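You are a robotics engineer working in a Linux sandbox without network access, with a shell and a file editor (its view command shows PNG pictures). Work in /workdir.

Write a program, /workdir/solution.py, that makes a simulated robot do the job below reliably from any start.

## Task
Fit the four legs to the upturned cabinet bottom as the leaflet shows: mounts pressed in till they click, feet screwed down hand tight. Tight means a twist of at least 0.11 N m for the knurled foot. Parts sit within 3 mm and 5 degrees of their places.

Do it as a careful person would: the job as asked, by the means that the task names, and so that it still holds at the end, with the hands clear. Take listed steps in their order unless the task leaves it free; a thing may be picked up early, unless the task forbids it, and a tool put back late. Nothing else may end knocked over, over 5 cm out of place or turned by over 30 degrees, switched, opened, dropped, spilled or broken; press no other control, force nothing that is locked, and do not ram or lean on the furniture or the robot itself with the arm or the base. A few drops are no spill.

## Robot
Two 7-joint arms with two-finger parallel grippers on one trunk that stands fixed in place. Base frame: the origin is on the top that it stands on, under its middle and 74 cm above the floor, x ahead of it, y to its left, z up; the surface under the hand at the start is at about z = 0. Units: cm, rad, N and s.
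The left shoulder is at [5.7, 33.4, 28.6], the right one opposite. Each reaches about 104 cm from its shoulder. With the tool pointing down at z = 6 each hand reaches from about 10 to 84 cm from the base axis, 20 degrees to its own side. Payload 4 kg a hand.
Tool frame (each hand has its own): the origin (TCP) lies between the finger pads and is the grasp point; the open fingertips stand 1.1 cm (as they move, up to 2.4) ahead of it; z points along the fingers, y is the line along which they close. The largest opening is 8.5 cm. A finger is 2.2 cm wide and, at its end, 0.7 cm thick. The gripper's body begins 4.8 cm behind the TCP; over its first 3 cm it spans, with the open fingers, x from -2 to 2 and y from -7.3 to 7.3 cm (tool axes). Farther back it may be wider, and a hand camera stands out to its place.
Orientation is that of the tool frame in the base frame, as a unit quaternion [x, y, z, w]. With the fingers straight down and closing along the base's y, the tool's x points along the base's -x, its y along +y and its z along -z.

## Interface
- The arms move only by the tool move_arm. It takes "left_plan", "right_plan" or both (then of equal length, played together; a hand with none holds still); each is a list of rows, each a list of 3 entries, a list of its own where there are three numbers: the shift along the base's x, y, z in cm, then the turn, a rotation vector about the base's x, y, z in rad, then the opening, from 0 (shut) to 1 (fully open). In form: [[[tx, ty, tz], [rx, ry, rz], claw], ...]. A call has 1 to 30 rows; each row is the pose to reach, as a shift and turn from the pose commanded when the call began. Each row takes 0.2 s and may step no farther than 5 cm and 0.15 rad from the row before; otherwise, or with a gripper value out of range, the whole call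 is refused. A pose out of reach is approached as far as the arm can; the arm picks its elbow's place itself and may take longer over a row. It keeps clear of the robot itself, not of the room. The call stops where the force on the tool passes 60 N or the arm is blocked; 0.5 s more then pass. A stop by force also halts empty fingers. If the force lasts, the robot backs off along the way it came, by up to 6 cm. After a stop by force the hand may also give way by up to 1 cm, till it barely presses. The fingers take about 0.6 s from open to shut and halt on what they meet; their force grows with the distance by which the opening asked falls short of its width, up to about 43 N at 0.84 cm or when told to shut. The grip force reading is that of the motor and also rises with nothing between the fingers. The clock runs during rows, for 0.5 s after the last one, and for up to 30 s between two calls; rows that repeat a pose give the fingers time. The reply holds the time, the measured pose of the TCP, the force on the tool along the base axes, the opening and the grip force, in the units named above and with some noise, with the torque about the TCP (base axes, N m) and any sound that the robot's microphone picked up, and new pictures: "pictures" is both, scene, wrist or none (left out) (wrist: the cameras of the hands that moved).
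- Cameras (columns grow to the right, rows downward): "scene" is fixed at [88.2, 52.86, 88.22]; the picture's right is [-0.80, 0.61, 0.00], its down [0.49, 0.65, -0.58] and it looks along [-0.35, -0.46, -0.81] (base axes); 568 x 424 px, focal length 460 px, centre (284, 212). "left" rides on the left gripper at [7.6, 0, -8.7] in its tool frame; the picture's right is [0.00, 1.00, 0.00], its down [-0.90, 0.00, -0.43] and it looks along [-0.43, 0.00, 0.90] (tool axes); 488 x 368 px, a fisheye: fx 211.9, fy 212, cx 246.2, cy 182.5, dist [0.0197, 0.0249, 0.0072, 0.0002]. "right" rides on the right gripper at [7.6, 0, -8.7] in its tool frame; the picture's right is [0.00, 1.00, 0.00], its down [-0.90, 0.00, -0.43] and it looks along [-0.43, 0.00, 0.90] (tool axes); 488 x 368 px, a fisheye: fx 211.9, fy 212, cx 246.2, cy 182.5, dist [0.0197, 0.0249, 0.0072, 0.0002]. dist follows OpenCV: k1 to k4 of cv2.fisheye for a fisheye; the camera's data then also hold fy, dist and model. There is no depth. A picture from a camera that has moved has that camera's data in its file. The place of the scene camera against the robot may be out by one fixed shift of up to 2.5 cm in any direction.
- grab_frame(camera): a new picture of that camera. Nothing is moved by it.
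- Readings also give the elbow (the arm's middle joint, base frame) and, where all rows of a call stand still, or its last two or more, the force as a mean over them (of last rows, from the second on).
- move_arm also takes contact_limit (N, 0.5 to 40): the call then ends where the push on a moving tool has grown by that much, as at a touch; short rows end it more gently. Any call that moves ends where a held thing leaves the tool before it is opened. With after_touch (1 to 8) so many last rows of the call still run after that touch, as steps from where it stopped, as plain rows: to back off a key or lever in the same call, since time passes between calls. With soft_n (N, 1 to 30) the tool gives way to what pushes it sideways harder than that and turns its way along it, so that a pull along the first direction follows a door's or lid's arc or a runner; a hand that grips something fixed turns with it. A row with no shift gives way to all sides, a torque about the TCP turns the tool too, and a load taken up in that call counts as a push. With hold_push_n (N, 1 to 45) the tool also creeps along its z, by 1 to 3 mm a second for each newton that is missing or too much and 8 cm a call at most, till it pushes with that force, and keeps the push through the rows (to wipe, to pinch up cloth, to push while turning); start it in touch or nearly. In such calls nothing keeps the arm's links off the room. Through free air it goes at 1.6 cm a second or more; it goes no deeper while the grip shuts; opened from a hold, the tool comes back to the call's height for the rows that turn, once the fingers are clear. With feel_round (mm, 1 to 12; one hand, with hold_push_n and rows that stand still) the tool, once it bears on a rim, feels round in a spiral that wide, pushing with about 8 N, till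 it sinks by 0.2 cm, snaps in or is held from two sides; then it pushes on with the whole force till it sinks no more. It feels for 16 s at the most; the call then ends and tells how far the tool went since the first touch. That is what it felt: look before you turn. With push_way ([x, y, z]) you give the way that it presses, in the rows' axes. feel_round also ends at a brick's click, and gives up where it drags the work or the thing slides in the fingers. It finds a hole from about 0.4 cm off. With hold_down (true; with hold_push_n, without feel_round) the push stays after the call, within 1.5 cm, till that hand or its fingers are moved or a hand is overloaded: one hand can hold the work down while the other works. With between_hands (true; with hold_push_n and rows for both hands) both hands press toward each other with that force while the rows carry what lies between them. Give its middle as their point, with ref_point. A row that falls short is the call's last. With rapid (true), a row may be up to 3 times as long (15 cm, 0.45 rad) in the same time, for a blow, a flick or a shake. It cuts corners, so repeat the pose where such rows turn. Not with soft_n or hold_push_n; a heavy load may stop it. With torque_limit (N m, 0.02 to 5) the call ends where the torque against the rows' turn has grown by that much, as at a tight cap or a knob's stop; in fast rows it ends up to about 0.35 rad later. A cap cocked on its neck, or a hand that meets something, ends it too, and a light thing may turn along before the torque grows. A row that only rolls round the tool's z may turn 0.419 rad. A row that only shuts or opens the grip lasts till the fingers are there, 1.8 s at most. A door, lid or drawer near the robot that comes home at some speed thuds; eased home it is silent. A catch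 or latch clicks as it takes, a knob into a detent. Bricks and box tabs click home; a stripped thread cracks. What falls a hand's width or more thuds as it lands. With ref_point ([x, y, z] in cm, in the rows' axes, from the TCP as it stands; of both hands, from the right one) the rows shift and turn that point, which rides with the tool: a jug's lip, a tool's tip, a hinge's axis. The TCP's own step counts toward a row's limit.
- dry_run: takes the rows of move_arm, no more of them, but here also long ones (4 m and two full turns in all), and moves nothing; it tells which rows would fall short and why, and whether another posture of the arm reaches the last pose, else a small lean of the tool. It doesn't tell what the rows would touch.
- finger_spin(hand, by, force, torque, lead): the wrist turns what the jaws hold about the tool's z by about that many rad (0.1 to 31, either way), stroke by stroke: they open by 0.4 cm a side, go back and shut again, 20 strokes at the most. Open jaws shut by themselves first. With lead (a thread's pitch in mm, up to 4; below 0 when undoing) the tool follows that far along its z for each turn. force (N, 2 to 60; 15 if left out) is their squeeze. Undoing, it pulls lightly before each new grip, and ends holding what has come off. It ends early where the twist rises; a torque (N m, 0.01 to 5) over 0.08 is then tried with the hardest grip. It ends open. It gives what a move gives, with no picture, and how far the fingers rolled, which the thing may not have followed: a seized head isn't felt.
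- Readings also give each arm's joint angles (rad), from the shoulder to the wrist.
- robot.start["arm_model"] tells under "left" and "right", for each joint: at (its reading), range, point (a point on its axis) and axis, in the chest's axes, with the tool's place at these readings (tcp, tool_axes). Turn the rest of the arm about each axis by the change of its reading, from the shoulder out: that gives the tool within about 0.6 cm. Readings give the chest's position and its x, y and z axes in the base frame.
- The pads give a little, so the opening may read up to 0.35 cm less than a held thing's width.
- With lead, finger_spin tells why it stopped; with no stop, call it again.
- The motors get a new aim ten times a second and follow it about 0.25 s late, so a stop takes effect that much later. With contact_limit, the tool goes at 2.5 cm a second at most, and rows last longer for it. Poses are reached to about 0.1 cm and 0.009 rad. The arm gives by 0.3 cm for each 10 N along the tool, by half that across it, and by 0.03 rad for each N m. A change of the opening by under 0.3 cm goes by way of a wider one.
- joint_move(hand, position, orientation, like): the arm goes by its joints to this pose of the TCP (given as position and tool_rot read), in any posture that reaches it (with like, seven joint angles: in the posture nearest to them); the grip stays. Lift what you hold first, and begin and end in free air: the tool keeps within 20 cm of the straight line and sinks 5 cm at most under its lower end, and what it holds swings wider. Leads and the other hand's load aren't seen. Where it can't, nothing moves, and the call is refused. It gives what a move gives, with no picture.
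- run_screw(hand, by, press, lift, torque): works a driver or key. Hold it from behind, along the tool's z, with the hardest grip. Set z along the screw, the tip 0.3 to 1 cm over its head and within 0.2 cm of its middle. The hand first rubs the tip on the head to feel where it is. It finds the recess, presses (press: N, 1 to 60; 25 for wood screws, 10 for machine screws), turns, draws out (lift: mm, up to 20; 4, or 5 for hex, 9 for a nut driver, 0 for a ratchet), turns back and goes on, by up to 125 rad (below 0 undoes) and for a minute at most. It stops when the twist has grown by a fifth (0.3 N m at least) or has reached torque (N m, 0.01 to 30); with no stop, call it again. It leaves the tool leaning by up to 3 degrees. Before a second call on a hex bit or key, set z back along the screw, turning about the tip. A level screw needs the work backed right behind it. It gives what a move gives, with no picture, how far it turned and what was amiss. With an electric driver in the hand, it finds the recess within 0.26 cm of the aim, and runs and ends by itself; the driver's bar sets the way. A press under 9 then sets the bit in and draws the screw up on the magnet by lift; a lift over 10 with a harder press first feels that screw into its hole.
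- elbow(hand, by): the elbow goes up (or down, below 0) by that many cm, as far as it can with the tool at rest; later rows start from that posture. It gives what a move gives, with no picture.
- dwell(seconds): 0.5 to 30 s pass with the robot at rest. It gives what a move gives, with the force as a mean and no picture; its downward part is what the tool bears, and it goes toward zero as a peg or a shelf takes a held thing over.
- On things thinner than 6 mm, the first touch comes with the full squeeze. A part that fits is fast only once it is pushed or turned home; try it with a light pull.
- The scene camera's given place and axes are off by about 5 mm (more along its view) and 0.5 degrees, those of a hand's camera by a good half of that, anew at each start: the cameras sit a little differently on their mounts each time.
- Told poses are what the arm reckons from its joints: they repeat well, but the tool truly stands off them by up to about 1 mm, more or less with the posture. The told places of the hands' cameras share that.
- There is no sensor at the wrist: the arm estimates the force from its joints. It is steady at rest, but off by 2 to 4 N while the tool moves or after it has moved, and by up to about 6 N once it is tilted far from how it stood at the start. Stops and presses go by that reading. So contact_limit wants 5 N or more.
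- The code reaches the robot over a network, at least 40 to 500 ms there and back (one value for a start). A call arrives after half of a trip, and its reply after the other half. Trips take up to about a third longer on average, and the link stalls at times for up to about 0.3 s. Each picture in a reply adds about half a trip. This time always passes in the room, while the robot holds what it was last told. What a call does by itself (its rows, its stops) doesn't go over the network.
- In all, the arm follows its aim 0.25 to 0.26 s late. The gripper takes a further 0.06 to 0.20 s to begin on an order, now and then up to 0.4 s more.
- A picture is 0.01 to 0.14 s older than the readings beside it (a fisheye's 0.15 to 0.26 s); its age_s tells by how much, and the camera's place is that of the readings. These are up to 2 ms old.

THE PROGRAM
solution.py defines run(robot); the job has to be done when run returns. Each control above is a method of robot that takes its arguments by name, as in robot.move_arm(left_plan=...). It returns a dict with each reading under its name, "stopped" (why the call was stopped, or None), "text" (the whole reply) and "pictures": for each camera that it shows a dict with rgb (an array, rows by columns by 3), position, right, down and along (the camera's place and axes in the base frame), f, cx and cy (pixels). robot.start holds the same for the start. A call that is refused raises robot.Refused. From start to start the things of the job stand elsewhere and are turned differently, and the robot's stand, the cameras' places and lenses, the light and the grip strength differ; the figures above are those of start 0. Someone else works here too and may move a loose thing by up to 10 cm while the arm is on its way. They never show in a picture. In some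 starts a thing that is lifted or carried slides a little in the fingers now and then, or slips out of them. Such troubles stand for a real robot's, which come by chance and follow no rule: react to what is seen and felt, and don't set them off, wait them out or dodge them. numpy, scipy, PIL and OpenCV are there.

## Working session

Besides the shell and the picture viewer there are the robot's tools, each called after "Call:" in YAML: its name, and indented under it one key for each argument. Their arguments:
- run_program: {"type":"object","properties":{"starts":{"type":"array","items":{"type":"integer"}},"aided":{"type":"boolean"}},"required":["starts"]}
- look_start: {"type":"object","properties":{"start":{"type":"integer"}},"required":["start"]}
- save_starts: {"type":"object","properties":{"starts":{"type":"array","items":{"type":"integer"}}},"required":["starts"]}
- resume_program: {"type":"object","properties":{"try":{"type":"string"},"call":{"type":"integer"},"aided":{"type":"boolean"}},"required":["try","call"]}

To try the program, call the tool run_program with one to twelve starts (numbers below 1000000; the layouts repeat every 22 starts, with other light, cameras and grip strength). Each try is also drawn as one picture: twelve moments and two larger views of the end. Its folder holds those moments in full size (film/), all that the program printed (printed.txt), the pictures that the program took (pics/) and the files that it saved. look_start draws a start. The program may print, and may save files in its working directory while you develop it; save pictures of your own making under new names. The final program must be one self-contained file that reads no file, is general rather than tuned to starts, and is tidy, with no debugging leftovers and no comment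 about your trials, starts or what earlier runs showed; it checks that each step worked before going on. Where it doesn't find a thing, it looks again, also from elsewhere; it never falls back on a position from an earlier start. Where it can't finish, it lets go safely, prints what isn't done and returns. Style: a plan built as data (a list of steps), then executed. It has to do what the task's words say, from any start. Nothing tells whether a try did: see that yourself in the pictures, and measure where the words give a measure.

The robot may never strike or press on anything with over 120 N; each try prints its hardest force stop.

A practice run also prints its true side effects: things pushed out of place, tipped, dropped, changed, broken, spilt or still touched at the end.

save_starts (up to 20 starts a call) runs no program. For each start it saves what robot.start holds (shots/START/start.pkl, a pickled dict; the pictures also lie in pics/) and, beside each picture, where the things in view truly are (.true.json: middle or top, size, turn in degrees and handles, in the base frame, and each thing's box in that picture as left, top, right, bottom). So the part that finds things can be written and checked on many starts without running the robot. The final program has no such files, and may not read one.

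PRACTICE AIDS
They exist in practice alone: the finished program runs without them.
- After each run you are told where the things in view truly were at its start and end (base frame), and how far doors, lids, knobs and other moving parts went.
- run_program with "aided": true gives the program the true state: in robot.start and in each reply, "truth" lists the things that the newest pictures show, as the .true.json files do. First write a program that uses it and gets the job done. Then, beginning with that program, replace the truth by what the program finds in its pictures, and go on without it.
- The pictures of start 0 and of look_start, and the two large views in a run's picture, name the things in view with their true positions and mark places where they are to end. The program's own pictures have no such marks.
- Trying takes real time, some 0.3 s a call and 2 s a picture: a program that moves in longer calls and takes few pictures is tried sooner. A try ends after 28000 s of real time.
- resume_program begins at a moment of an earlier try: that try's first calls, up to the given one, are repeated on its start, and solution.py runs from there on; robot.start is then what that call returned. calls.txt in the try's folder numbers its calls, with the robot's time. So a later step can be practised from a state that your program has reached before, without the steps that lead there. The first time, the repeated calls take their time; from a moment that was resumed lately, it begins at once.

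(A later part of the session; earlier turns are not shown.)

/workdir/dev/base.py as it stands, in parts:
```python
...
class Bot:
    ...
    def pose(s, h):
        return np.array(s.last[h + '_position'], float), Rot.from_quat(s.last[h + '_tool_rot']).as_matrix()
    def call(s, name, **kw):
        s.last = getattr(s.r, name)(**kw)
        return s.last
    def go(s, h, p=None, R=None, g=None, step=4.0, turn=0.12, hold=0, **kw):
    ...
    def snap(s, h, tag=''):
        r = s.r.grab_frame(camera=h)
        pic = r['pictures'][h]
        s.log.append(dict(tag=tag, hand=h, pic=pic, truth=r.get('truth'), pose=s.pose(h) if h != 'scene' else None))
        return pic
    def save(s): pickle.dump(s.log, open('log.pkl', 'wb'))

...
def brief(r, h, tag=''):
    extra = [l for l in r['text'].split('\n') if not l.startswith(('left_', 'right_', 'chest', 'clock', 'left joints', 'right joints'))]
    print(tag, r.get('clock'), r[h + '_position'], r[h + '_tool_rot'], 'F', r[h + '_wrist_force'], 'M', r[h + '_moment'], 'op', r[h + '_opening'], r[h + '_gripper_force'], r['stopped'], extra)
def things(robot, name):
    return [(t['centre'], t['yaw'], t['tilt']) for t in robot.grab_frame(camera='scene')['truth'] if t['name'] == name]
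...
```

View /workdir/v/a.png

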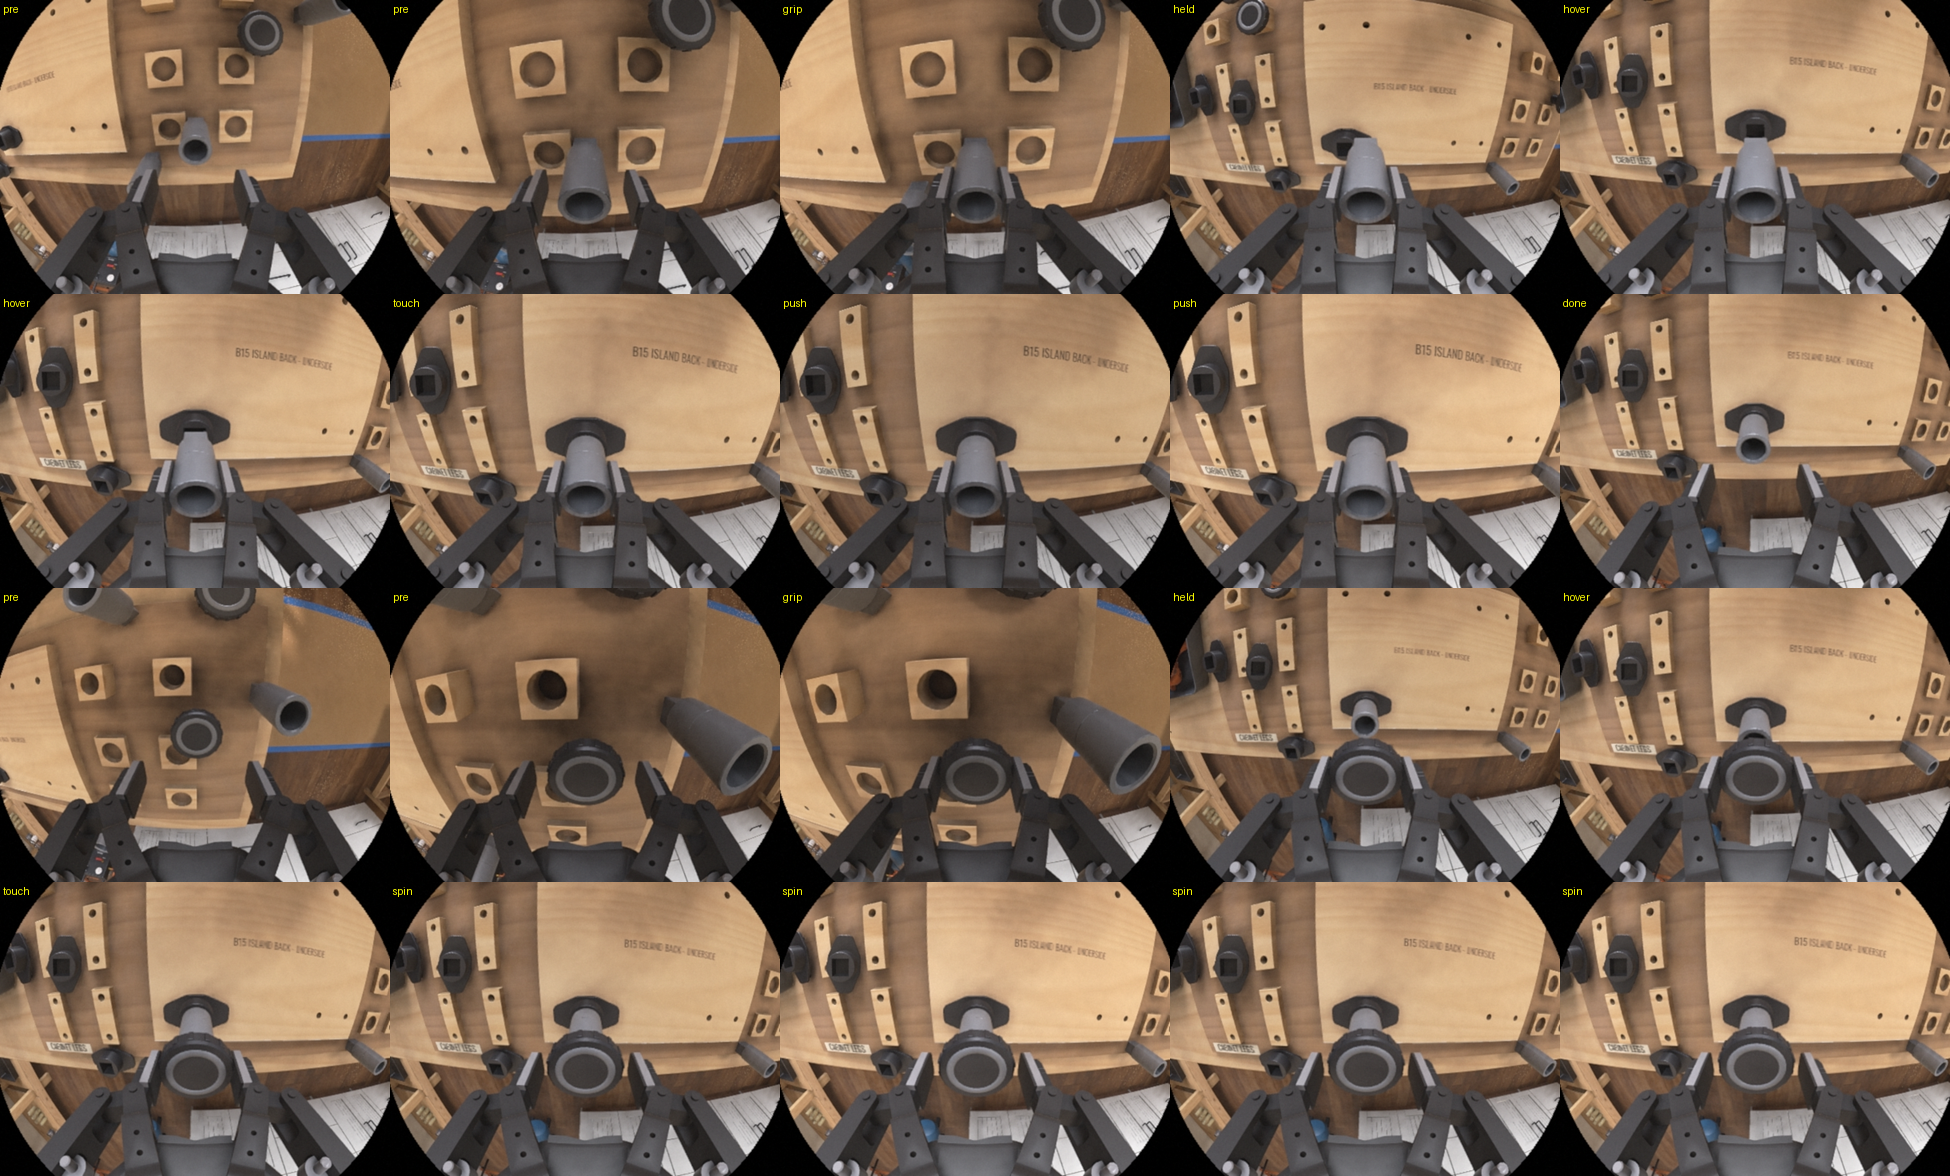

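```bash
cd /workdir && tail -5 runs/007_start0/calls.txt; cat > dev/e5.py <<'EOF'
def run(robot):
    b = Bot(robot)
    h = 'left'
    for k in range(5):
        r = b.call('finger_spin', hand=h, by=6.28, force=20, torque=0.2, lead=4); brief(r, h, 'spin')
        print({k: v for k, v in r.items() if not k.startswith(('left', 'right', 'truth', 'text'))})
        print(things(robot, 'knurled foot'), things(robot, 'cabinet leg'), things(robot, 'cabinet bottom panel'))
        if r['fingers rolled'] < 6: break
    b.snap(h, 'spin')
    for k in range(2):
        brief(b.go(h, g=0, hold=4), h, 'grip')
        rows = [[[0, 0, 0], [0, 0, -0.02 * i], 0] for i in range(1, 16)]
        brief(b.call('move_arm', left_plan=rows, torque_limit=0.2 + 0.2 * k), h, 'torque')
        print(things(robot, 'knurled foot'), things(robot, 'cabinet leg'), things(robot, 'cabinet bottom panel'))
        brief(b.go(h, g=0.8, hold=4), h, 'open')
        print(things(robot, 'knurled foot'), things(robot, 'cabinet leg'), things(robot, 'cabinet bottom panel'))
    b.save()
EOF
cat dev/base.py dev/e5.py > solution.py
```

```text
105 215.9 s grab_frame
106 240.5 s finger_spin
107 240.9 s grab_frame
108 241.3 s grab_frame
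109 241.8 s grab_frame
```

Call:
resume_program:
  try: "runs/007_start0"
  call: 106
  aided: true

```text
start 0: the program ran to its end; ended at 344 s after 31 calls; force stops 0; side effects: none; picture: runs/008_start0/film.png
truly, at the start (base frame, cm): cabinet leg middle [37.4, 31.0, 5.2], turned 36.0 degrees; cabinet leg middle [63.3, 30.8, 5.2], turned 87.0 degrees; cabinet leg middle [68.6, 23.7, 5.2], turned 92.0 degrees; cabinet leg middle [47.0, 46.4, 5.2], turned 87.0 degrees; leg mount middle [71.0, -23.1, 2.0], turned -89.0 degrees; leg mount middle [69.9, -33.5, 2.9], turned 85.0 degrees; leg mount middle [54.1, -27.4, 2.8], turned -12.0 degrees; leg mount middle [51.4, -37.9, 2.9], turned 1.0 degrees; knurled foot middle [40.5, -22.0, 3.1], turned 90.0 degrees; knurled foot middle [33.9, -26.8, 2.0], turned 0.0 degrees; knurled foot middle [51.0, 38.9, 2.9], turned -39.0 degrees; knurled foot middle [36.7, 41.5, 2.9], turned -62.0 degrees; cabinet bottom panel middle [53.0, 3.0, 1.8], turned 90.0 degrees; leg job board middle [53.5, 3.0, 1.9], turned 90.0 degrees; leg leaflet middle [20.5, 4.2, 13.3], turned 89.0 degrees
truly, at the end (base frame, cm): cabinet leg middle [37.4, 31.0, 5.2], turned 37.0 degrees; cabinet leg middle [61.9, -8.3, 7.5], turned 86.0 degrees; cabinet leg middle [68.6, 23.7, 5.2], turned 92.0 degrees; cabinet leg middle [47.0, 46.4, 5.2], turned 87.0 degrees; leg mount middle [71.0, -23.2, 2.0], turned -90.0 degrees; leg mount middle [61.9, -8.3, 3.5], turned 89.0 degrees; leg mount middle [54.1, -27.4, 2.8], turned -12.0 degrees; leg mount middle [51.4, -37.9, 2.9], turned 1.0 degrees; knurled foot middle [40.5, -22.0, 3.1], turned 90.0 degrees; knurled foot middle [33.9, -26.8, 2.0], turned 0.0 degrees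; knurled foot middle [61.9, -8.3, 11.1], turned -42.0 degrees; knurled foot middle [36.7, 41.5, 2.9], turned -62.0 degrees; cabinet bottom panel middle [52.8, 2.9, 1.8], turned 90.0 degrees; leg job board middle [53.5, 3.0, 1.9], turned 90.0 degrees; crew t-shirt middle [41.9, -56.7, 4.6], its own corners (two of the hem, then the upper outer ends) [[28.6, -57.1, 0.6], [42.7, -55.2, 0.5], [32.4, -66.9, 0.8], [33.9, -51.2, 0.5]], the middle of its top edge [55.2, -59.9, 1.3], 14% lying open; washing tray middle [28.0, -58.5, 2.5], turned 90.0 degrees
.1], -42.0, 0), ([36.7, 41.5, 2.9], -62.0, 0)] [([37.4, 31.0, 5.2], 37.0, 0), ([61.9, -8.3, 7.5], 86.0, 0), ([68.6, 23.7, 5.2], 92.0, 0), ([47.0, 46.4, 5.2], 87.0, 0)] [([52.8, 2.9, 1.8], 90.0, 0)]
grip 329.4 [62.01, -8.4, 14.25] [0.997, -0.083, -0.005, -0.001] F [3.2, 0.9, 2.3] M [-0.02, 0.32, 0.0] op 5.41 43.0 None []
torque 330.6 [62.02, -8.4, 14.25] [0.996, -0.089, -0.005, -0.001] F [1.5, -0.9, -1.7] M [0.35, 0.24, 0.17] op 5.41 42.7 stopped in row 3 (left hand): the torque grew by the amount asked; the commanded pose is now the measured one ['stopped in row 3 (left hand): the torque grew by the amount asked; the commanded pose is now the measured one']
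[([40.5, -22.0, 3.1], 90.0, 0), ([33.9, -26.8, 2.0], 0.0, 0), ([61.9, -8.3, 11.1], -43.0, 0), ([36.7, 41.5, 2.9], -62.0, 0)] [([37.4, 31.0, 5.2], 37.0, 0), ([61.9, -8.3, 7.5], 86.0, 0), ([68.6, 23.7, 5.2], 92.0, 0), ([47.0, 46.4, 5.2], 87.0, 0)] [([52.8, 2.9, 1.8], 90.0, 0)]
open 334.0 [62.02, -8.4, 14.25] [0.996, -0.089, -0.005, -0.001] F [1.0, -0.8, -0.2] M [0.34, 0.14, 0.05] op 6.84 0.1 None []
[([40.5, -22.0, 3.1], 90.0, 0), ([33.9, -26.8, 2.0], 0.0, 0), ([61.9, -8.3, 11.1], -42.0, 0), ([36.7, 41.5, 2.9], -62.0, 0)] [([37.4, 31.0, 5.2], 37.0, 0), ([61.9, -8.3, 7.5], 86.0, 0), ([68.6, 23.7, 5.2], 92.0, 0), ([47.0, 46.4, 5.2], 87.0, 0)] [([52.8, 2.9, 1.8], 90.0, 0)]
grip 337.5 [62.02, -8.4, 14.27] [0.996, -0.089, -0.005, 0.0] F [1.6, -0.4, 0.7] M [0.25, 0.26, 0.03] op 5.41 42.6 None []
torque 339.0 [62.03, -8.39, 14.26] [0.995, -0.101, -0.006, -0.001] F [2.1, -0.4, 0.1] M [0.14, 0.47, 0.07] op 5.41 42.7 stopped in row 4 (left hand): the torque grew by the amount asked; the commanded pose is now the measured one ['heard: pop', 'stopped in row 4 (left hand): the torque grew by the amount asked; the commanded pose is now the measured one']
[([40.5, -22.0, 3.1], 90.0, 0), ([33.9, -26.8, 2.0], 0.0, 0), ([61.9, -8.3, 11.1], -43.0, 0), ([36.7, 41.5, 2.9], -62.0, 0)] [([37.4, 31.0, 5.2], 37.0, 0), ([61.9, -8.3, 7.5], 85.0, 0), ([68.6, 23.7, 5.2], 92.0, 0), ([47.0, 46.4, 5.2], 87.0, 0)] [([52.8, 2.9, 1.8], 90.0, 0)]
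open 342.4 [62.03, -8.39, 14.26] [0.994, -0.105, -0.006, -0.001] F [1.0, 0.0, -2.0] M [0.1, 0.37, -0.13] op 6.84 0.1 None []
[([40.5, -22.0, 3.1], 90.0, 0), ([33.9, -26.8, 2.0], 0.0, 0), ([61.9, -8.3, 11.1], -42.0, 0), ([36.7, 41.5, 2.9], -62.0, 0)] [([37.4, 31.0, 5.2], 37.0, 0), ([61.9, -8.3, 7.5], 86.0, 0), ([68.6, 23.7, 5.2], 92.0, 0), ([47.0, 46.4, 5.2], 87.0, 0)] [([52.8, 2.9, 1.8], 90.0, 0)]
```

```bash
cd /workdir && cat runs/008_start0/printed.txt | cut -c1-700
```

```text
spin 272.5 [62.09, -8.44, 14.43] [0.002, 1.0, 0.002, -0.002] F [0.2, 0.4, 1.9] M [0.0, -0.07, -0.03] op 6.63 0.0 None ['fingers rolled: 6.283', 'strokes: 3']
{'stopped': None, 'clock': 272.5, 'chest position': [-0.01, 0.0, 28.59], 'chest axes': [[1.0, 0.0, 0.0], [0.0, 1.0, 0.0], [0.0, 0.0, 1.0]], 'fingers rolled': 6.283, 'strokes': 3, 'pictures': {}}
[([40.5, -22.0, 3.1], 90.0, 0), ([33.9, -26.8, 2.0], 0.0, 0), ([61.9, -8.3, 11.5], -34.0, 0), ([36.7, 41.5, 2.9], -62.0, 0)] [([37.4, 31.0, 5.2], 37.0, 0), ([61.9, -8.3, 7.5], 88.0, 0), ([68.6, 23.7, 5.2], 92.0, 0), ([47.0, 46.4, 5.2], 87.0, 0)] [([52.8, 2.9, 1.8], 90.0, 0)]
spin 305.8 [62.02, -8.4, 14.13] [0.0, 1.0, -0.001, -0.002] F [1.4, 2.8, 1.7] M [-0.29, 0.13, 0.0] op 6.63 0.1 None ['fingers rolled: 6.283', 'strokes: 3']
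{'stopped': None, 'clock': 305.8, 'chest position': [-0.01, 0.0, 28.59], 'chest axes': [[1.0, 0.0, 0.0], [0.0, 1.0, 0.0], [0.0, 0.0, 1.0]], 'fingers rolled': 6.283, 'strokes': 3, 'pictures': {}}
[([40.5, -22.0, 3.1], 90.0, 0), ([33.9, -26.8, 2.0], 0.0, 0), ([61.9, -8.3, 11.2], -32.0, 0), ([36.7, 41.5, 2.9], -62.0, 0)] [([37.4, 31.0, 5.2], 37.0, 0), ([61.9, -8.3, 7.5], 88.0, 0), ([68.6, 23.7, 5.2], 92.0, 0), ([47.0, 46.4, 5.2], 87.0, 0)] [([52.8, 2.9, 1.8], 90.0, 0)]
spin 325.9 [62.01, -8.4, 14.25] [0.997, -0.083, -0.005, -0.001] F [3.0, 1.3, 1.7] M [-0.11, 0.28, 0.0] op 5.41 43.1 it has come off its thread and is still held ['fingers rolled: 0.192', 'strokes: 2', 'stopped: it has come off its thread and is still held']
{'stopped': 'it has come off its thread and is still held', 'clock': 325.9, 'chest position': [-0.01, 0.0, 28.59], 'chest axes': [[1.0, 0.0, 0.0], [0.0, 1.0, 0.0], [0.0, 0.0, 1.0]], 'fingers rolled': 0.192, 'strokes': 2, 'pictures': {}}
[([40.5, -22.0, 3.1], 90.0, 0), ([33.9, -26.8, 2.0], 0.0, 0), ([61.9, -8.3, 11.1], -42.0, 0), ([36.7, 41.5, 2.9], -62.0, 0)] [([37.4, 31.0, 5.2], 37.0, 0), ([61.9, -8.3, 7.5], 86.0, 0), ([68.6, 23.7, 5.2], 92.0, 0), ([47.0, 46.4, 5.2], 87.0, 0)] [([52.8, 2.9, 1.8], 90.0, 0)]
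grip 329.4 [62.01, -8.4, 14.25] [0.997, -0.083, -0.005, -0.001] F [3.2, 0.9, 2.3] M [-0.02, 0.32, 0.0] op 5.41 43.0 None []
torque 330.6 [62.02, -8.4, 14.25] [0.996, -0.089, -0.005, -0.001] F [1.5, -0.9, -1.7] M [0.35, 0.24, 0.17] op 5.41 42.7 stopped in row 3 (left hand): the torque grew by the amount asked; the commanded pose is now the measured one ['stopped in row 3 (left hand): the torque grew by the amount asked; the commanded pose is now the measured one']
[([40.5, -22.0, 3.1], 90.0, 0), ([33.9, -26.8, 2.0], 0.0, 0), ([61.9, -8.3, 11.1], -43.0, 0), ([36.7, 41.5, 2.9], -62.0, 0)] [([37.4, 31.0, 5.2], 37.0, 0), ([61.9, -8.3, 7.5], 86.0, 0), ([68.6, 23.7, 5.2], 92.0, 0), ([47.0, 46.4, 5.2], 87.0, 0)] [([52.8, 2.9, 1.8], 90.0, 0)]
open 334.0 [62.02, -8.4, 14.25] [0.996, -0.089, -0.005, -0.001] F [1.0, -0.8, -0.2] M [0.34, 0.14, 0.05] op 6.84 0.1 None []
[([40.5, -22.0, 3.1], 90.0, 0), ([33.9, -26.8, 2.0], 0.0, 0), ([61.9, -8.3, 11.1], -42.0, 0), ([36.7, 41.5, 2.9], -62.0, 0)] [([37.4, 31.0, 5.2], 37.0, 0), ([61.9, -8.3, 7.5], 86.0, 0), ([68.6, 23.7, 5.2], 92.0, 0), ([47.0, 46.4, 5.2], 87.0, 0)] [([52.8, 2.9, 1.8], 90.0, 0)]
grip 337.5 [62.02, -8.4, 14.27] [0.996, -0.089, -0.005, 0.0] F [1.6, -0.4, 0.7] M [0.25, 0.26, 0.03] op 5.41 42.6 None []
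torque 339.0 [62.03, -8.39, 14.26] [0.995, -0.101, -0.006, -0.001] F [2.1, -0.4, 0.1] M [0.14, 0.47, 0.07] op 5.41 42.7 stopped in row 4 (left hand): the torque grew by the amount asked; the commanded pose is now the measured one ['heard: pop', 'stopped in row 4 (left hand): the torque grew by the amount asked; the commanded pose is now the measured one']
[([40.5, -22.0, 3.1], 90.0, 0), ([33.9, -26.8, 2.0], 0.0, 0), ([61.9, -8.3, 11.1], -43.0, 0), ([36.7, 41.5, 2.9], -62.0, 0)] [([37.4, 31.0, 5.2], 37.0, 0), ([61.9, -8.3, 7.5], 85.0, 0), ([68.6, 23.7, 5.2], 92.0, 0), ([47.0, 46.4, 5.2], 87.0, 0)] [([52.8, 2.9, 1.8], 90.0, 0)]
open 342.4 [62.03, -8.39, 14.26] [0.994, -0.105, -0.006, -0.001] F [1.0, 0.0, -2.0] M [0.1, 0.37, -0.13] op 6.84 0.1 None []
[([40.5, -22.0, 3.1], 90.0, 0), ([33.9, -26.8, 2.0], 0.0, 0), ([61.9, -8.3, 11.1], -42.0, 0), ([36.7, 41.5, 2.9], -62.0, 0)] [([37.4, 31.0, 5.2], 37.0, 0), ([61.9, -8.3, 7.5], 86.0, 0), ([68.6, 23.7, 5.2], 92.0, 0), ([47.0, 46.4, 5.2], 87.0, 0)] [([52.8, 2.9, 1.8], 90.0, 0)]
```

View /workdir/runs/008_start0/film.png

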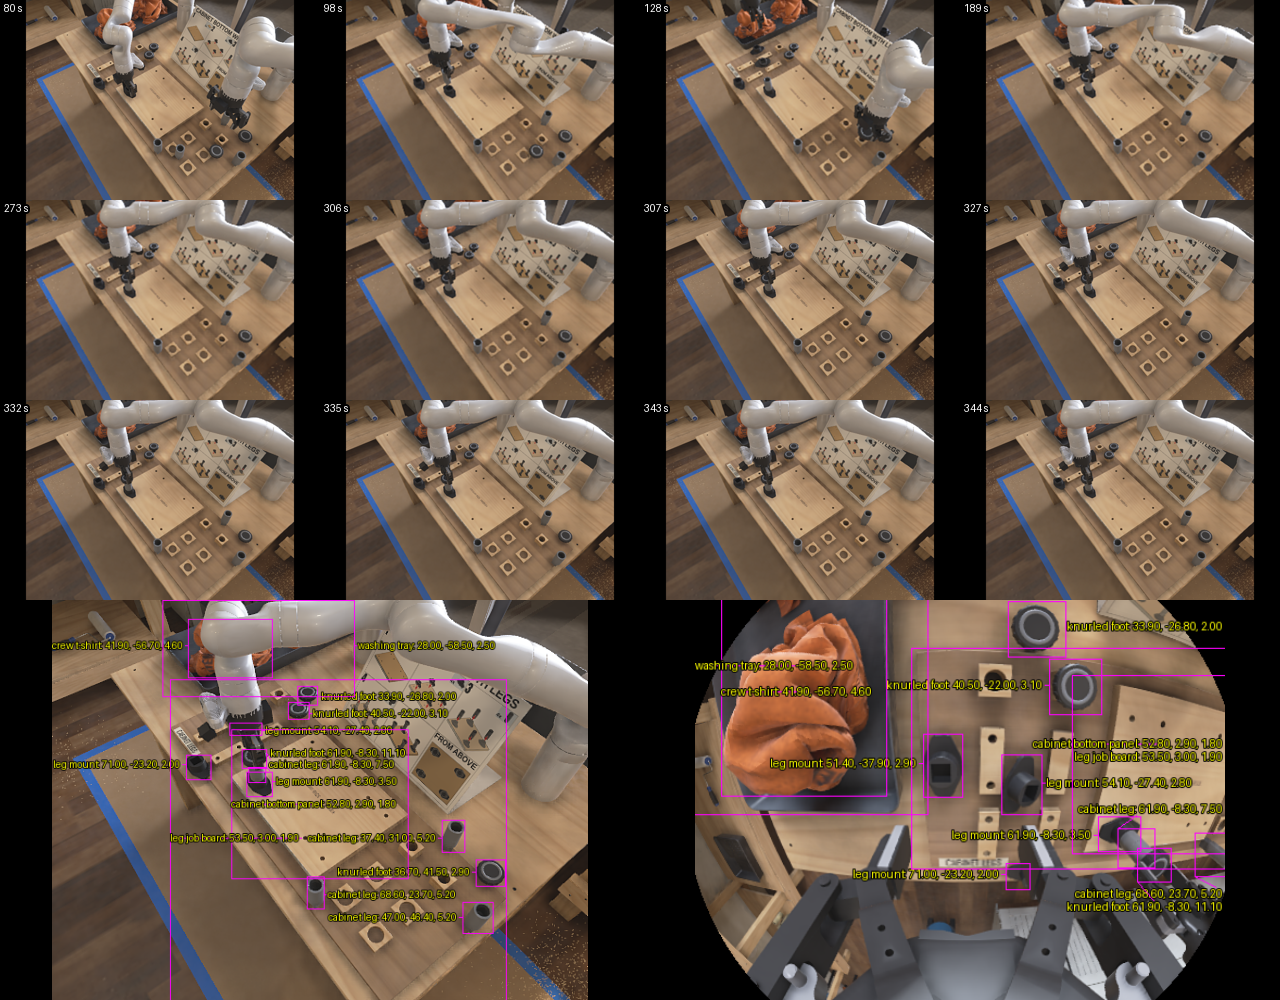

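```bash
cd /workdir; cat > dev/e6.py <<'EOF'
def st(robot):
    T = robot.grab_frame(camera='scene')['truth']
    print('   ', [(t['name'], t['centre'], t['yaw'], t['tilt']) for t in T if abs(t['centre'][0] - 62) < 3 and abs(t['centre'][1] + 8.3) < 3 or 'panel' in t['name']])
def run(robot):
    b = Bot(robot)
    h = 'left'
    r = b.call('finger_spin', hand=h, by=20, force=15, torque=0.15, lead=4); brief(r, h, 'spin'); st(robot)
    brief(b.go(h, g=0, hold=4), h, 'grip')
    brief(b.call('dwell', seconds=1.0), h, 'dwell')
    for k in range(14):
        rows = [[[0, 0, 0], [0, 0, -0.003 * min(i, 2)], 0] for i in range(1, 7)]
        brief(b.call('move_arm', left_plan=rows), h, 'turn')
        if k % 4 == 3: st(robot)
    st(robot)
    brief(b.go(h, g=0.8, hold=4), h, 'open'); st(robot)
    brief(b.go(h, g=0, hold=4), h, 'grip')
    p, R = b.pose(h)
    brief(b.go(h, p + [0, 0, 1.0], R, step=0.05, contact_limit=8), h, 'pull'); st(robot)
    b.save()
EOF
cat dev/base.py dev/e6.py > solution.py
```

```text
(no output)
```

Call:
resume_program:
  try: "runs/007_start0"
  call: 106
  aided: true

```text
start 0: the program ran to its end; ended at 351 s after 27 calls; force stops 0; side effects: lg foot2 is still touched; picture: runs/009_start0/film.png
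truly, at the start (base frame, cm): cabinet leg middle [37.4, 31.0, 5.2], turned 36.0 degrees; cabinet leg middle [63.3, 30.8, 5.2], turned 87.0 degrees; cabinet leg middle [68.6, 23.7, 5.2], turned 92.0 degrees; cabinet leg middle [47.0, 46.4, 5.2], turned 87.0 degrees; leg mount middle [71.0, -23.1, 2.0], turned -89.0 degrees; leg mount middle [69.9, -33.5, 2.9], turned 85.0 degrees; leg mount middle [54.1, -27.4, 2.8], turned -12.0 degrees; leg mount middle [51.4, -37.9, 2.9], turned 1.0 degrees; knurled foot middle [40.5, -22.0, 3.1], turned 90.0 degrees; knurled foot middle [33.9, -26.8, 2.0], turned 0.0 degrees; knurled foot middle [51.0, 38.9, 2.9], turned -39.0 degrees; knurled foot middle [36.7, 41.5, 2.9], turned -62.0 degrees; cabinet bottom panel middle [53.0, 3.0, 1.8], turned 90.0 degrees; leg job board middle [53.5, 3.0, 1.9], turned 90.0 degrees; leg leaflet middle [20.5, 4.2, 13.3], turned 89.0 degrees
truly, at the end (base frame, cm): cabinet leg middle [37.4, 31.0, 5.2], turned 37.0 degrees; cabinet leg middle [61.9, -8.3, 8.4], turned 87.0 degrees; cabinet leg middle [68.6, 23.7, 5.2], turned 92.0 degrees; cabinet leg middle [47.0, 46.4, 5.2], turned 87.0 degrees; leg mount middle [71.0, -23.2, 2.0], turned -90.0 degrees; leg mount middle [61.9, -8.3, 3.5], turned 89.0 degrees; leg mount middle [54.1, -27.4, 2.8], turned -12.0 degrees; leg mount middle [51.4, -37.9, 2.9], turned 1.0 degrees; knurled foot middle [40.5, -22.0, 3.1], turned 90.0 degrees; knurled foot middle [33.9, -26.8, 2.0], turned 0.0 degrees; knurled foot middle [61.9, -8.4, 12.0], turned -41.0 degrees; knurled foot middle [36.7, 41.5, 2.9], turned -62.0 degrees; cabinet bottom panel middle [52.8, 2.9, 1.8], turned 90.0 degrees; leg job board middle [53.5, 3.0, 1.9], turned 90.0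 degrees; crew t-shirt middle [41.9, -56.7, 4.6], its own corners (two of the hem, then the upper outer ends) [[28.6, -57.1, 0.6], [42.7, -55.2, 0.5], [32.4, -66.9, 0.8], [33.9, -51.2, 0.5]], the middle of its top edge [55.2, -59.9, 1.3], 14% lying open; washing tray middle [28.0, -58.5, 2.5], turned 90.0 degrees
 0.5, -1.2] M [0.13, 0.11, 0.02] op 5.41 42.5 None []
turn 323.8 [62.01, -8.37, 14.15] [-0.423, 0.906, 0.001, 0.005] F [1.7, 0.7, -0.2] M [0.03, 0.29, 0.07] op 5.41 43.1 None []
turn 325.8 [62.01, -8.36, 14.15] [-0.423, 0.906, 0.001, 0.005] F [2.6, 0.7, 0.6] M [0.06, 0.39, 0.08] op 5.41 43.2 None []
turn 327.8 [62.01, -8.36, 14.15] [-0.419, 0.908, 0.001, 0.006] F [1.5, -1.8, 1.1] M [0.46, 0.22, 0.2] op 5.41 42.1 None []
    [('cabinet leg', [61.9, -8.3, 7.5], 85.0, 0), ('leg mount', [61.9, -8.3, 3.5], 89.0, 0), ('knurled foot', [62.0, -8.4, 11.1], -44.0, 0), ('cabinet bottom panel', [52.8, 2.9, 1.8], 90.0, 0)]
turn 330.2 [62.01, -8.36, 14.15] [-0.419, 0.908, 0.001, 0.006] F [1.7, -1.7, 1.2] M [0.45, 0.24, 0.2] op 5.41 42.6 None []
turn 332.2 [62.01, -8.36, 14.15] [-0.416, 0.909, 0.001, 0.005] F [2.8, -1.1, 0.3] M [0.34, 0.41, 0.3] op 5.41 42.6 None []
turn 334.2 [62.02, -8.36, 14.15] [-0.415, 0.91, 0.001, 0.005] F [2.2, -1.0, 0.7] M [0.32, 0.36, 0.39] op 5.41 42.2 None []
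turn 336.2 [62.02, -8.35, 14.15] [-0.413, 0.911, 0.0, 0.005] F [1.7, -1.0, 1.1] M [0.34, 0.3, 0.43] op 5.41 42.6 None []
    [('cabinet leg', [61.9, -8.3, 7.5], 84.0, 0), ('leg mount', [61.9, -8.3, 3.5], 89.0, 0), ('knurled foot', [62.0, -8.3, 11.1], -44.0, 0), ('cabinet bottom panel', [52.8, 2.9, 1.8], 90.0, 0)]
turn 338.7 [62.02, -8.35, 14.15] [-0.41, 0.912, 0.0, 0.005] F [1.3, 0.2, 0.7] M [0.13, 0.19, 0.65] op 5.41 42.7 None []
turn 340.8 [62.01, -8.36, 14.15] [-0.408, 0.913, 0.0, 0.005] F [0.3, 0.6, 1.3] M [0.16, -0.01, 0.7] op 5.41 42.4 None []
    [('cabinet leg', [61.9, -8.4, 7.5], 84.0, 0), ('leg mount', [61.9, -8.3, 3.5], 88.0, 0), ('knurled foot', [62.0, -8.4, 11.1], -45.0, 0), ('cabinet bottom panel', [52.8, 2.9, 1.8], 90.0, 0)]
open 343.3 [61.99, -8.39, 14.14] [-0.4, 0.916, 0.001, 0.006] F [0.5, 0.9, 0.8] M [0.03, 0.1, 0.04] op 6.84 0.0 None []
    [('cabinet leg', [61.9, -8.4, 7.5], 87.0, 0), ('leg mount', [61.9, -8.3, 3.5], 89.0, 0), ('knurled foot', [61.9, -8.4, 11.1], -41.0, 0), ('cabinet bottom panel', [52.8, 2.9, 1.8], 90.0, 0)]
grip 345.9 [61.98, -8.4, 14.16] [-0.4, 0.916, 0.0, 0.006] F [0.0, 1.1, 3.3] M [0.08, -0.02, 0.06] op 5.41 42.6 None ['heard: snap']
pull 350.7 [61.98, -8.38, 15.09] [-0.4, 0.916, 0.0, 0.006] F [-0.7, 2.0, -0.1] M [-0.16, -0.17, -0.12] op 5.41 43.0 None []
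    [('cabinet leg', [61.9, -8.3, 8.4], 87.0, 0), ('leg mount', [61.9, -8.3, 3.5], 89.0, 0), ('knurled foot', [61.9, -8.4, 12.0], -41.0, 0), ('cabinet bottom panel', [52.8, 2.9, 1.8], 90.0, 0)]
```

```bash
cd /workdir; cat runs/009_start0/printed.txt | cut -c1-500
```

```text
spin 307.1 [62.0, -8.38, 14.11] [-0.435, 0.9, 0.002, 0.006] F [2.9, 0.9, -1.1] M [-0.01, 0.45, -0.04] op 6.63 0.0 the twist at the wrist rose to the torque asked for ['heard: pop', 'fingers rolled: 12.27', 'strokes: 6', 'stopped: the twist at the wrist rose to the torque asked for']
    [('cabinet leg', [61.9, -8.3, 7.5], 87.0, 0), ('leg mount', [61.9, -8.3, 3.5], 89.0, 0), ('knurled foot', [61.9, -8.3, 11.1], -42.0, 0), ('cabinet bottom panel', [52.8, 2.9, 1.8], 90.0, 0)]
grip 309.6 [62.0, -8.38, 14.15] [-0.435, 0.9, 0.002, 0.006] F [2.7, -0.1, -1.0] M [0.2, 0.36, -0.07] op 5.41 43.2 None []
dwell 311.3 [62.0, -8.38, 14.15] [-0.435, 0.9, 0.002, 0.006] F [2.4, 0.0, -1.7] M [0.21, 0.33, -0.06] op 5.41 42.6 None []
turn 313.3 [62.0, -8.38, 14.15] [-0.435, 0.9, 0.002, 0.006] F [2.3, 0.6, -1.7] M [0.1, 0.31, -0.08] op 5.41 42.5 None []
turn 315.3 [62.0, -8.37, 14.15] [-0.431, 0.902, 0.002, 0.006] F [1.6, -0.2, -1.5] M [0.22, 0.24, -0.06] op 5.41 43.3 None []
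turn 317.4 [62.0, -8.37, 14.15] [-0.429, 0.903, 0.002, 0.006] F [0.2, -0.5, -1.3] M [0.25, 0.07, -0.01] op 5.41 42.5 None []
turn 319.3 [62.01, -8.37, 14.15] [-0.429, 0.903, 0.002, 0.006] F [0.5, -0.8, -1.3] M [0.32, 0.07, 0.03] op 5.41 43.4 None []
    [('cabinet leg', [61.9, -8.3, 7.5], 86.0, 0), ('leg mount', [61.9, -8.3, 3.5], 89.0, 0), ('knurled foot', [62.0, -8.4, 11.1], -42.0, 0), ('cabinet bottom panel', [52.8, 2.9, 1.8], 90.0, 0)]
turn 321.8 [62.01, -8.37, 14.15] [-0.427, 0.904, 0.001, 0.006] F [0.8, 0.5, -1.2] M [0.13, 0.11, 0.02] op 5.41 42.5 None []
turn 323.8 [62.01, -8.37, 14.15] [-0.423, 0.906, 0.001, 0.005] F [1.7, 0.7, -0.2] M [0.03, 0.29, 0.07] op 5.41 43.1 None []
turn 325.8 [62.01, -8.36, 14.15] [-0.423, 0.906, 0.001, 0.005] F [2.6, 0.7, 0.6] M [0.06, 0.39, 0.08] op 5.41 43.2 None []
turn 327.8 [62.01, -8.36, 14.15] [-0.419, 0.908, 0.001, 0.006] F [1.5, -1.8, 1.1] M [0.46, 0.22, 0.2] op 5.41 42.1 None []
    [('cabinet leg', [61.9, -8.3, 7.5], 85.0, 0), ('leg mount', [61.9, -8.3, 3.5], 89.0, 0), ('knurled foot', [62.0, -8.4, 11.1], -44.0, 0), ('cabinet bottom panel', [52.8, 2.9, 1.8], 90.0, 0)]
turn 330.2 [62.01, -8.36, 14.15] [-0.419, 0.908, 0.001, 0.006] F [1.7, -1.7, 1.2] M [0.45, 0.24, 0.2] op 5.41 42.6 None []
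turn 332.2 [62.01, -8.36, 14.15] [-0.416, 0.909, 0.001, 0.005] F [2.8, -1.1, 0.3] M [0.34, 0.41, 0.3] op 5.41 42.6 None []
turn 334.2 [62.02, -8.36, 14.15] [-0.415, 0.91, 0.001, 0.005] F [2.2, -1.0, 0.7] M [0.32, 0.36, 0.39] op 5.41 42.2 None []
turn 336.2 [62.02, -8.35, 14.15] [-0.413, 0.911, 0.0, 0.005] F [1.7, -1.0, 1.1] M [0.34, 0.3, 0.43] op 5.41 42.6 None []
    [('cabinet leg', [61.9, -8.3, 7.5], 84.0, 0), ('leg mount', [61.9, -8.3, 3.5], 89.0, 0), ('knurled foot', [62.0, -8.3, 11.1], -44.0, 0), ('cabinet bottom panel', [52.8, 2.9, 1.8], 90.0, 0)]
turn 338.7 [62.02, -8.35, 14.15] [-0.41, 0.912, 0.0, 0.005] F [1.3, 0.2, 0.7] M [0.13, 0.19, 0.65] op 5.41 42.7 None []
turn 340.8 [62.01, -8.36, 14.15] [-0.408, 0.913, 0.0, 0.005] F [0.3, 0.6, 1.3] M [0.16, -0.01, 0.7] op 5.41 42.4 None []
    [('cabinet leg', [61.9, -8.4, 7.5], 84.0, 0), ('leg mount', [61.9, -8.3, 3.5], 88.0, 0), ('knurled foot', [62.0, -8.4, 11.1], -45.0, 0), ('cabinet bottom panel', [52.8, 2.9, 1.8], 90.0, 0)]
open 343.3 [61.99, -8.39, 14.14] [-0.4, 0.916, 0.001, 0.006] F [0.5, 0.9, 0.8] M [0.03, 0.1, 0.04] op 6.84 0.0 None []
    [('cabinet leg', [61.9, -8.4, 7.5], 87.0, 0), ('leg mount', [61.9, -8.3, 3.5], 89.0, 0), ('knurled foot', [61.9, -8.4, 11.1], -41.0, 0), ('cabinet bottom panel', [52.8, 2.9, 1.8], 90.0, 0)]
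grip 345.9 [61.98, -8.4, 14.16] [-0.4, 0.916, 0.0, 0.006] F [0.0, 1.1, 3.3] M [0.08, -0.02, 0.06] op 5.41 42.6 None ['heard: snap']
pull 350.7 [61.98, -8.38, 15.09] [-0.4, 0.916, 0.0, 0.006] F [-0.7, 2.0, -0.1] M [-0.16, -0.17, -0.12] op 5.41 43.0 None []
    [('cabinet leg', [61.9, -8.3, 8.4], 87.0, 0), ('leg mount', [61.9, -8.3, 3.5], 89.0, 0), ('knurled foot', [61.9, -8.4, 12.0], -41.0, 0), ('cabinet bottom panel', [52.8, 2.9, 1.8], 90.0, 0)]
```

```bash
cd /workdir; cat > dev/e7.py <<'EOF'
import time
def st(robot):
    T = robot.grab_frame(camera='scene')['truth']
    print('   ', [(t['name'], t['centre'], t['yaw'], t['tilt']) for t in T if abs(t['centre'][0] - 62) < 3 and abs(t['centre'][1] + 8.3) < 3 or 'panel' in t['name']])
def run(robot):
    b = Bot(robot)
    h = 'left'
    t0 = time.time()
    r = b.call('finger_spin', hand=h, by=20, force=5, torque=0.06, lead=4); brief(r, h, 'spin'); print(time.time() - t0); st(robot); print(time.time() - t0)
    brief(b.go(h, g=0, hold=4), h, 'grip')
    for k in range(3): brief(b.call('dwell', seconds=1.0), h, 'dwell')
    for k in range(4):
        rows = [[[0, 0, 0], [0, 0, -0.003 * i], 0] for i in range(1, 31)]
        r = b.call('move_arm', left_plan=rows, torque_limit=0.15); brief(r, h, 'turn')
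        if r['stopped']: break
    for k in range(3): brief(b.call('dwell', seconds=1.0), h, 'dwell')
    st(robot); print(time.time() - t0)
    for k in range(26):
        rows = [[[0, 0, 0], [0, 0, 0.004 * min(i, 2)], 0] for i in range(1, 7)]
        brief(b.call('move_arm', left_plan=rows), h, 'back')
        if k % 6 == 5: st(robot)
    st(robot); print(time.time() - t0)
    b.save()
EOF
cat dev/base.py dev/e7.py > solution.py
```

```text
(no output)
```

Call:
resume_program:
  try: "runs/007_start0"
  call: 106
  aided: true

```text
start 0: the program ran to its end; ended at 396 s after 44 calls; force stops 0; side effects: lg foot2 is still touched; picture: runs/010_start0/film.png
truly, at the start (base frame, cm): cabinet leg middle [37.4, 31.0, 5.2], turned 36.0 degrees; cabinet leg middle [63.3, 30.8, 5.2], turned 87.0 degrees; cabinet leg middle [68.6, 23.7, 5.2], turned 92.0 degrees; cabinet leg middle [47.0, 46.4, 5.2], turned 87.0 degrees; leg mount middle [71.0, -23.1, 2.0], turned -89.0 degrees; leg mount middle [69.9, -33.5, 2.9], turned 85.0 degrees; leg mount middle [54.1, -27.4, 2.8], turned -12.0 degrees; leg mount middle [51.4, -37.9, 2.9], turned 1.0 degrees; knurled foot middle [40.5, -22.0, 3.1], turned 90.0 degrees; knurled foot middle [33.9, -26.8, 2.0], turned 0.0 degrees; knurled foot middle [51.0, 38.9, 2.9], turned -39.0 degrees; knurled foot middle [36.7, 41.5, 2.9], turned -62.0 degrees; cabinet bottom panel middle [53.0, 3.0, 1.8], turned 90.0 degrees; leg job board middle [53.5, 3.0, 1.9], turned 90.0 degrees; leg leaflet middle [20.5, 4.2, 13.3], turned 89.0 degrees
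truly, at the end (base frame, cm): cabinet leg middle [37.4, 31.0, 5.2], turned 37.0 degrees; cabinet leg middle [61.9, -8.3, 7.5], turned 93.0 degrees; cabinet leg middle [68.6, 23.7, 5.2], turned 92.0 degrees; cabinet leg middle [47.0, 46.4, 5.2], turned 87.0 degrees; leg mount middle [71.0, -23.2, 2.0], turned -90.0 degrees; leg mount middle [61.9, -8.3, 3.5], turned 90.0 degrees; leg mount middle [54.1, -27.4, 2.8], turned -12.0 degrees; leg mount middle [51.4, -37.9, 2.9], turned 1.0 degrees; knurled foot middle [40.5, -22.0, 3.1], turned 90.0 degrees; knurled foot middle [33.9, -26.8, 2.0], turned 0.0 degrees; knurled foot middle [62.0, -8.4, 11.1], turned -31.0 degrees; knurled foot middle [36.7, 41.5, 2.9], turned -62.0 degrees; cabinet bottom panel middle [52.8, 2.9, 1.8], turned 90.0 degrees; leg job board middle [53.5, 3.0, 1.9], turned 90.0 degrees; crew t-shirt middle [41.9, -56.7, 4.6], its own corners (two of the hem, then the upper outer ends) [[28.6, -57.1, 0.6], [42.7, -55.2, 0.5], [32.4, -66.9, 0.8], [33.9, -51.2, 0.5]], the middle of its top edge [55.2, -59.9, 1.3], 14% lying open; washing tray middle [28.0, -58.5, 2.5], turned 90.0 degrees
, ('leg mount', [61.9, -8.3, 3.5], 90.0, 0), ('knurled foot', [62.0, -8.4, 11.1], -37.0, 1), ('cabinet bottom panel', [52.8, 2.9, 1.8], 90.0, 0)]
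back 368.1 [62.02, -8.41, 14.22] [-0.481, 0.877, 0.003, 0.002] F [0.4, -0.3, -0.4] M [0.12, -0.16, -0.01] op 5.36 43.1 None []
back 370.1 [62.02, -8.41, 14.22] [-0.481, 0.877, 0.003, 0.002] F [0.2, 0.1, -0.1] M [0.07, -0.16, -0.01] op 5.36 42.6 None []
back 372.1 [62.01, -8.41, 14.22] [-0.485, 0.875, 0.003, 0.002] F [0.1, -0.4, 0.3] M [0.24, -0.15, 0.0] op 5.36 42.7 None []
back 374.1 [62.0, -8.41, 14.22] [-0.49, 0.872, 0.003, 0.002] F [-1.2, -1.1, 1.6] M [0.35, -0.34, -0.05] op 5.36 42.8 None []
back 376.1 [62.0, -8.41, 14.22] [-0.492, 0.871, 0.003, 0.002] F [-0.6, -1.8, 1.1] M [0.45, -0.26, -0.1] op 5.36 42.4 None []
back 378.1 [61.99, -8.42, 14.22] [-0.494, 0.87, 0.003, 0.003] F [-0.8, -1.0, 0.8] M [0.31, -0.32, -0.15] op 5.36 43.0 None []
    [('cabinet leg', [61.9, -8.3, 7.5], 93.0, 0), ('leg mount', [61.9, -8.3, 3.5], 90.0, 0), ('knurled foot', [62.0, -8.4, 11.1], -35.0, 1), ('cabinet bottom panel', [52.8, 2.9, 1.8], 90.0, 0)]
back 380.5 [61.99, -8.42, 14.22] [-0.5, 0.866, 0.003, 0.003] F [0.0, -0.9, 0.3] M [0.28, -0.15, -0.24] op 5.36 42.4 None []
back 382.5 [61.99, -8.42, 14.22] [-0.5, 0.866, 0.003, 0.003] F [0.0, -0.7, 0.5] M [0.24, -0.15, -0.23] op 5.36 42.6 None []
back 384.5 [61.98, -8.42, 14.22] [-0.506, 0.862, 0.003, 0.003] F [-0.4, -0.6, 0.6] M [0.26, -0.25, -0.22] op 5.36 43.1 None []
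back 386.5 [61.98, -8.43, 14.22] [-0.507, 0.862, 0.003, 0.003] F [1.0, -0.9, -0.1] M [0.26, -0.06, -0.26] op 5.36 42.8 None []
back 388.5 [61.98, -8.43, 14.22] [-0.512, 0.859, 0.003, 0.003] F [0.0, 0.7, 0.6] M [0.16, -0.17, -0.3] op 5.36 43.1 None []
back 390.5 [61.97, -8.43, 14.22] [-0.517, 0.856, 0.003, 0.003] F [0.3, 1.2, 0.8] M [0.15, -0.13, -0.23] op 5.36 42.6 None []
    [('cabinet leg', [61.9, -8.3, 7.5], 93.0, 0), ('leg mount', [61.9, -8.3, 3.5], 90.0, 0), ('knurled foot', [62.0, -8.4, 11.1], -32.0, 0), ('cabinet bottom panel', [52.8, 2.9, 1.8], 90.0, 0)]
back 392.9 [61.97, -8.43, 14.22] [-0.517, 0.856, 0.003, 0.003] F [0.2, 0.8, 0.4] M [0.21, -0.14, -0.22] op 5.36 43.0 None []
back 394.9 [61.97, -8.43, 14.22] [-0.523, 0.853, 0.003, 0.003] F [0.1, 1.1, 1.1] M [0.11, -0.12, -0.13] op 5.36 42.5 None []
    [('cabinet leg', [61.9, -8.3, 7.5], 93.0, 0), ('leg mount', [61.9, -8.3, 3.5], 90.0, 0), ('knurled foot', [62.0, -8.4, 11.1], -31.0, 0), ('cabinet bottom panel', [52.8, 2.9, 1.8], 90.0, 0)]
152.8910174369812
```

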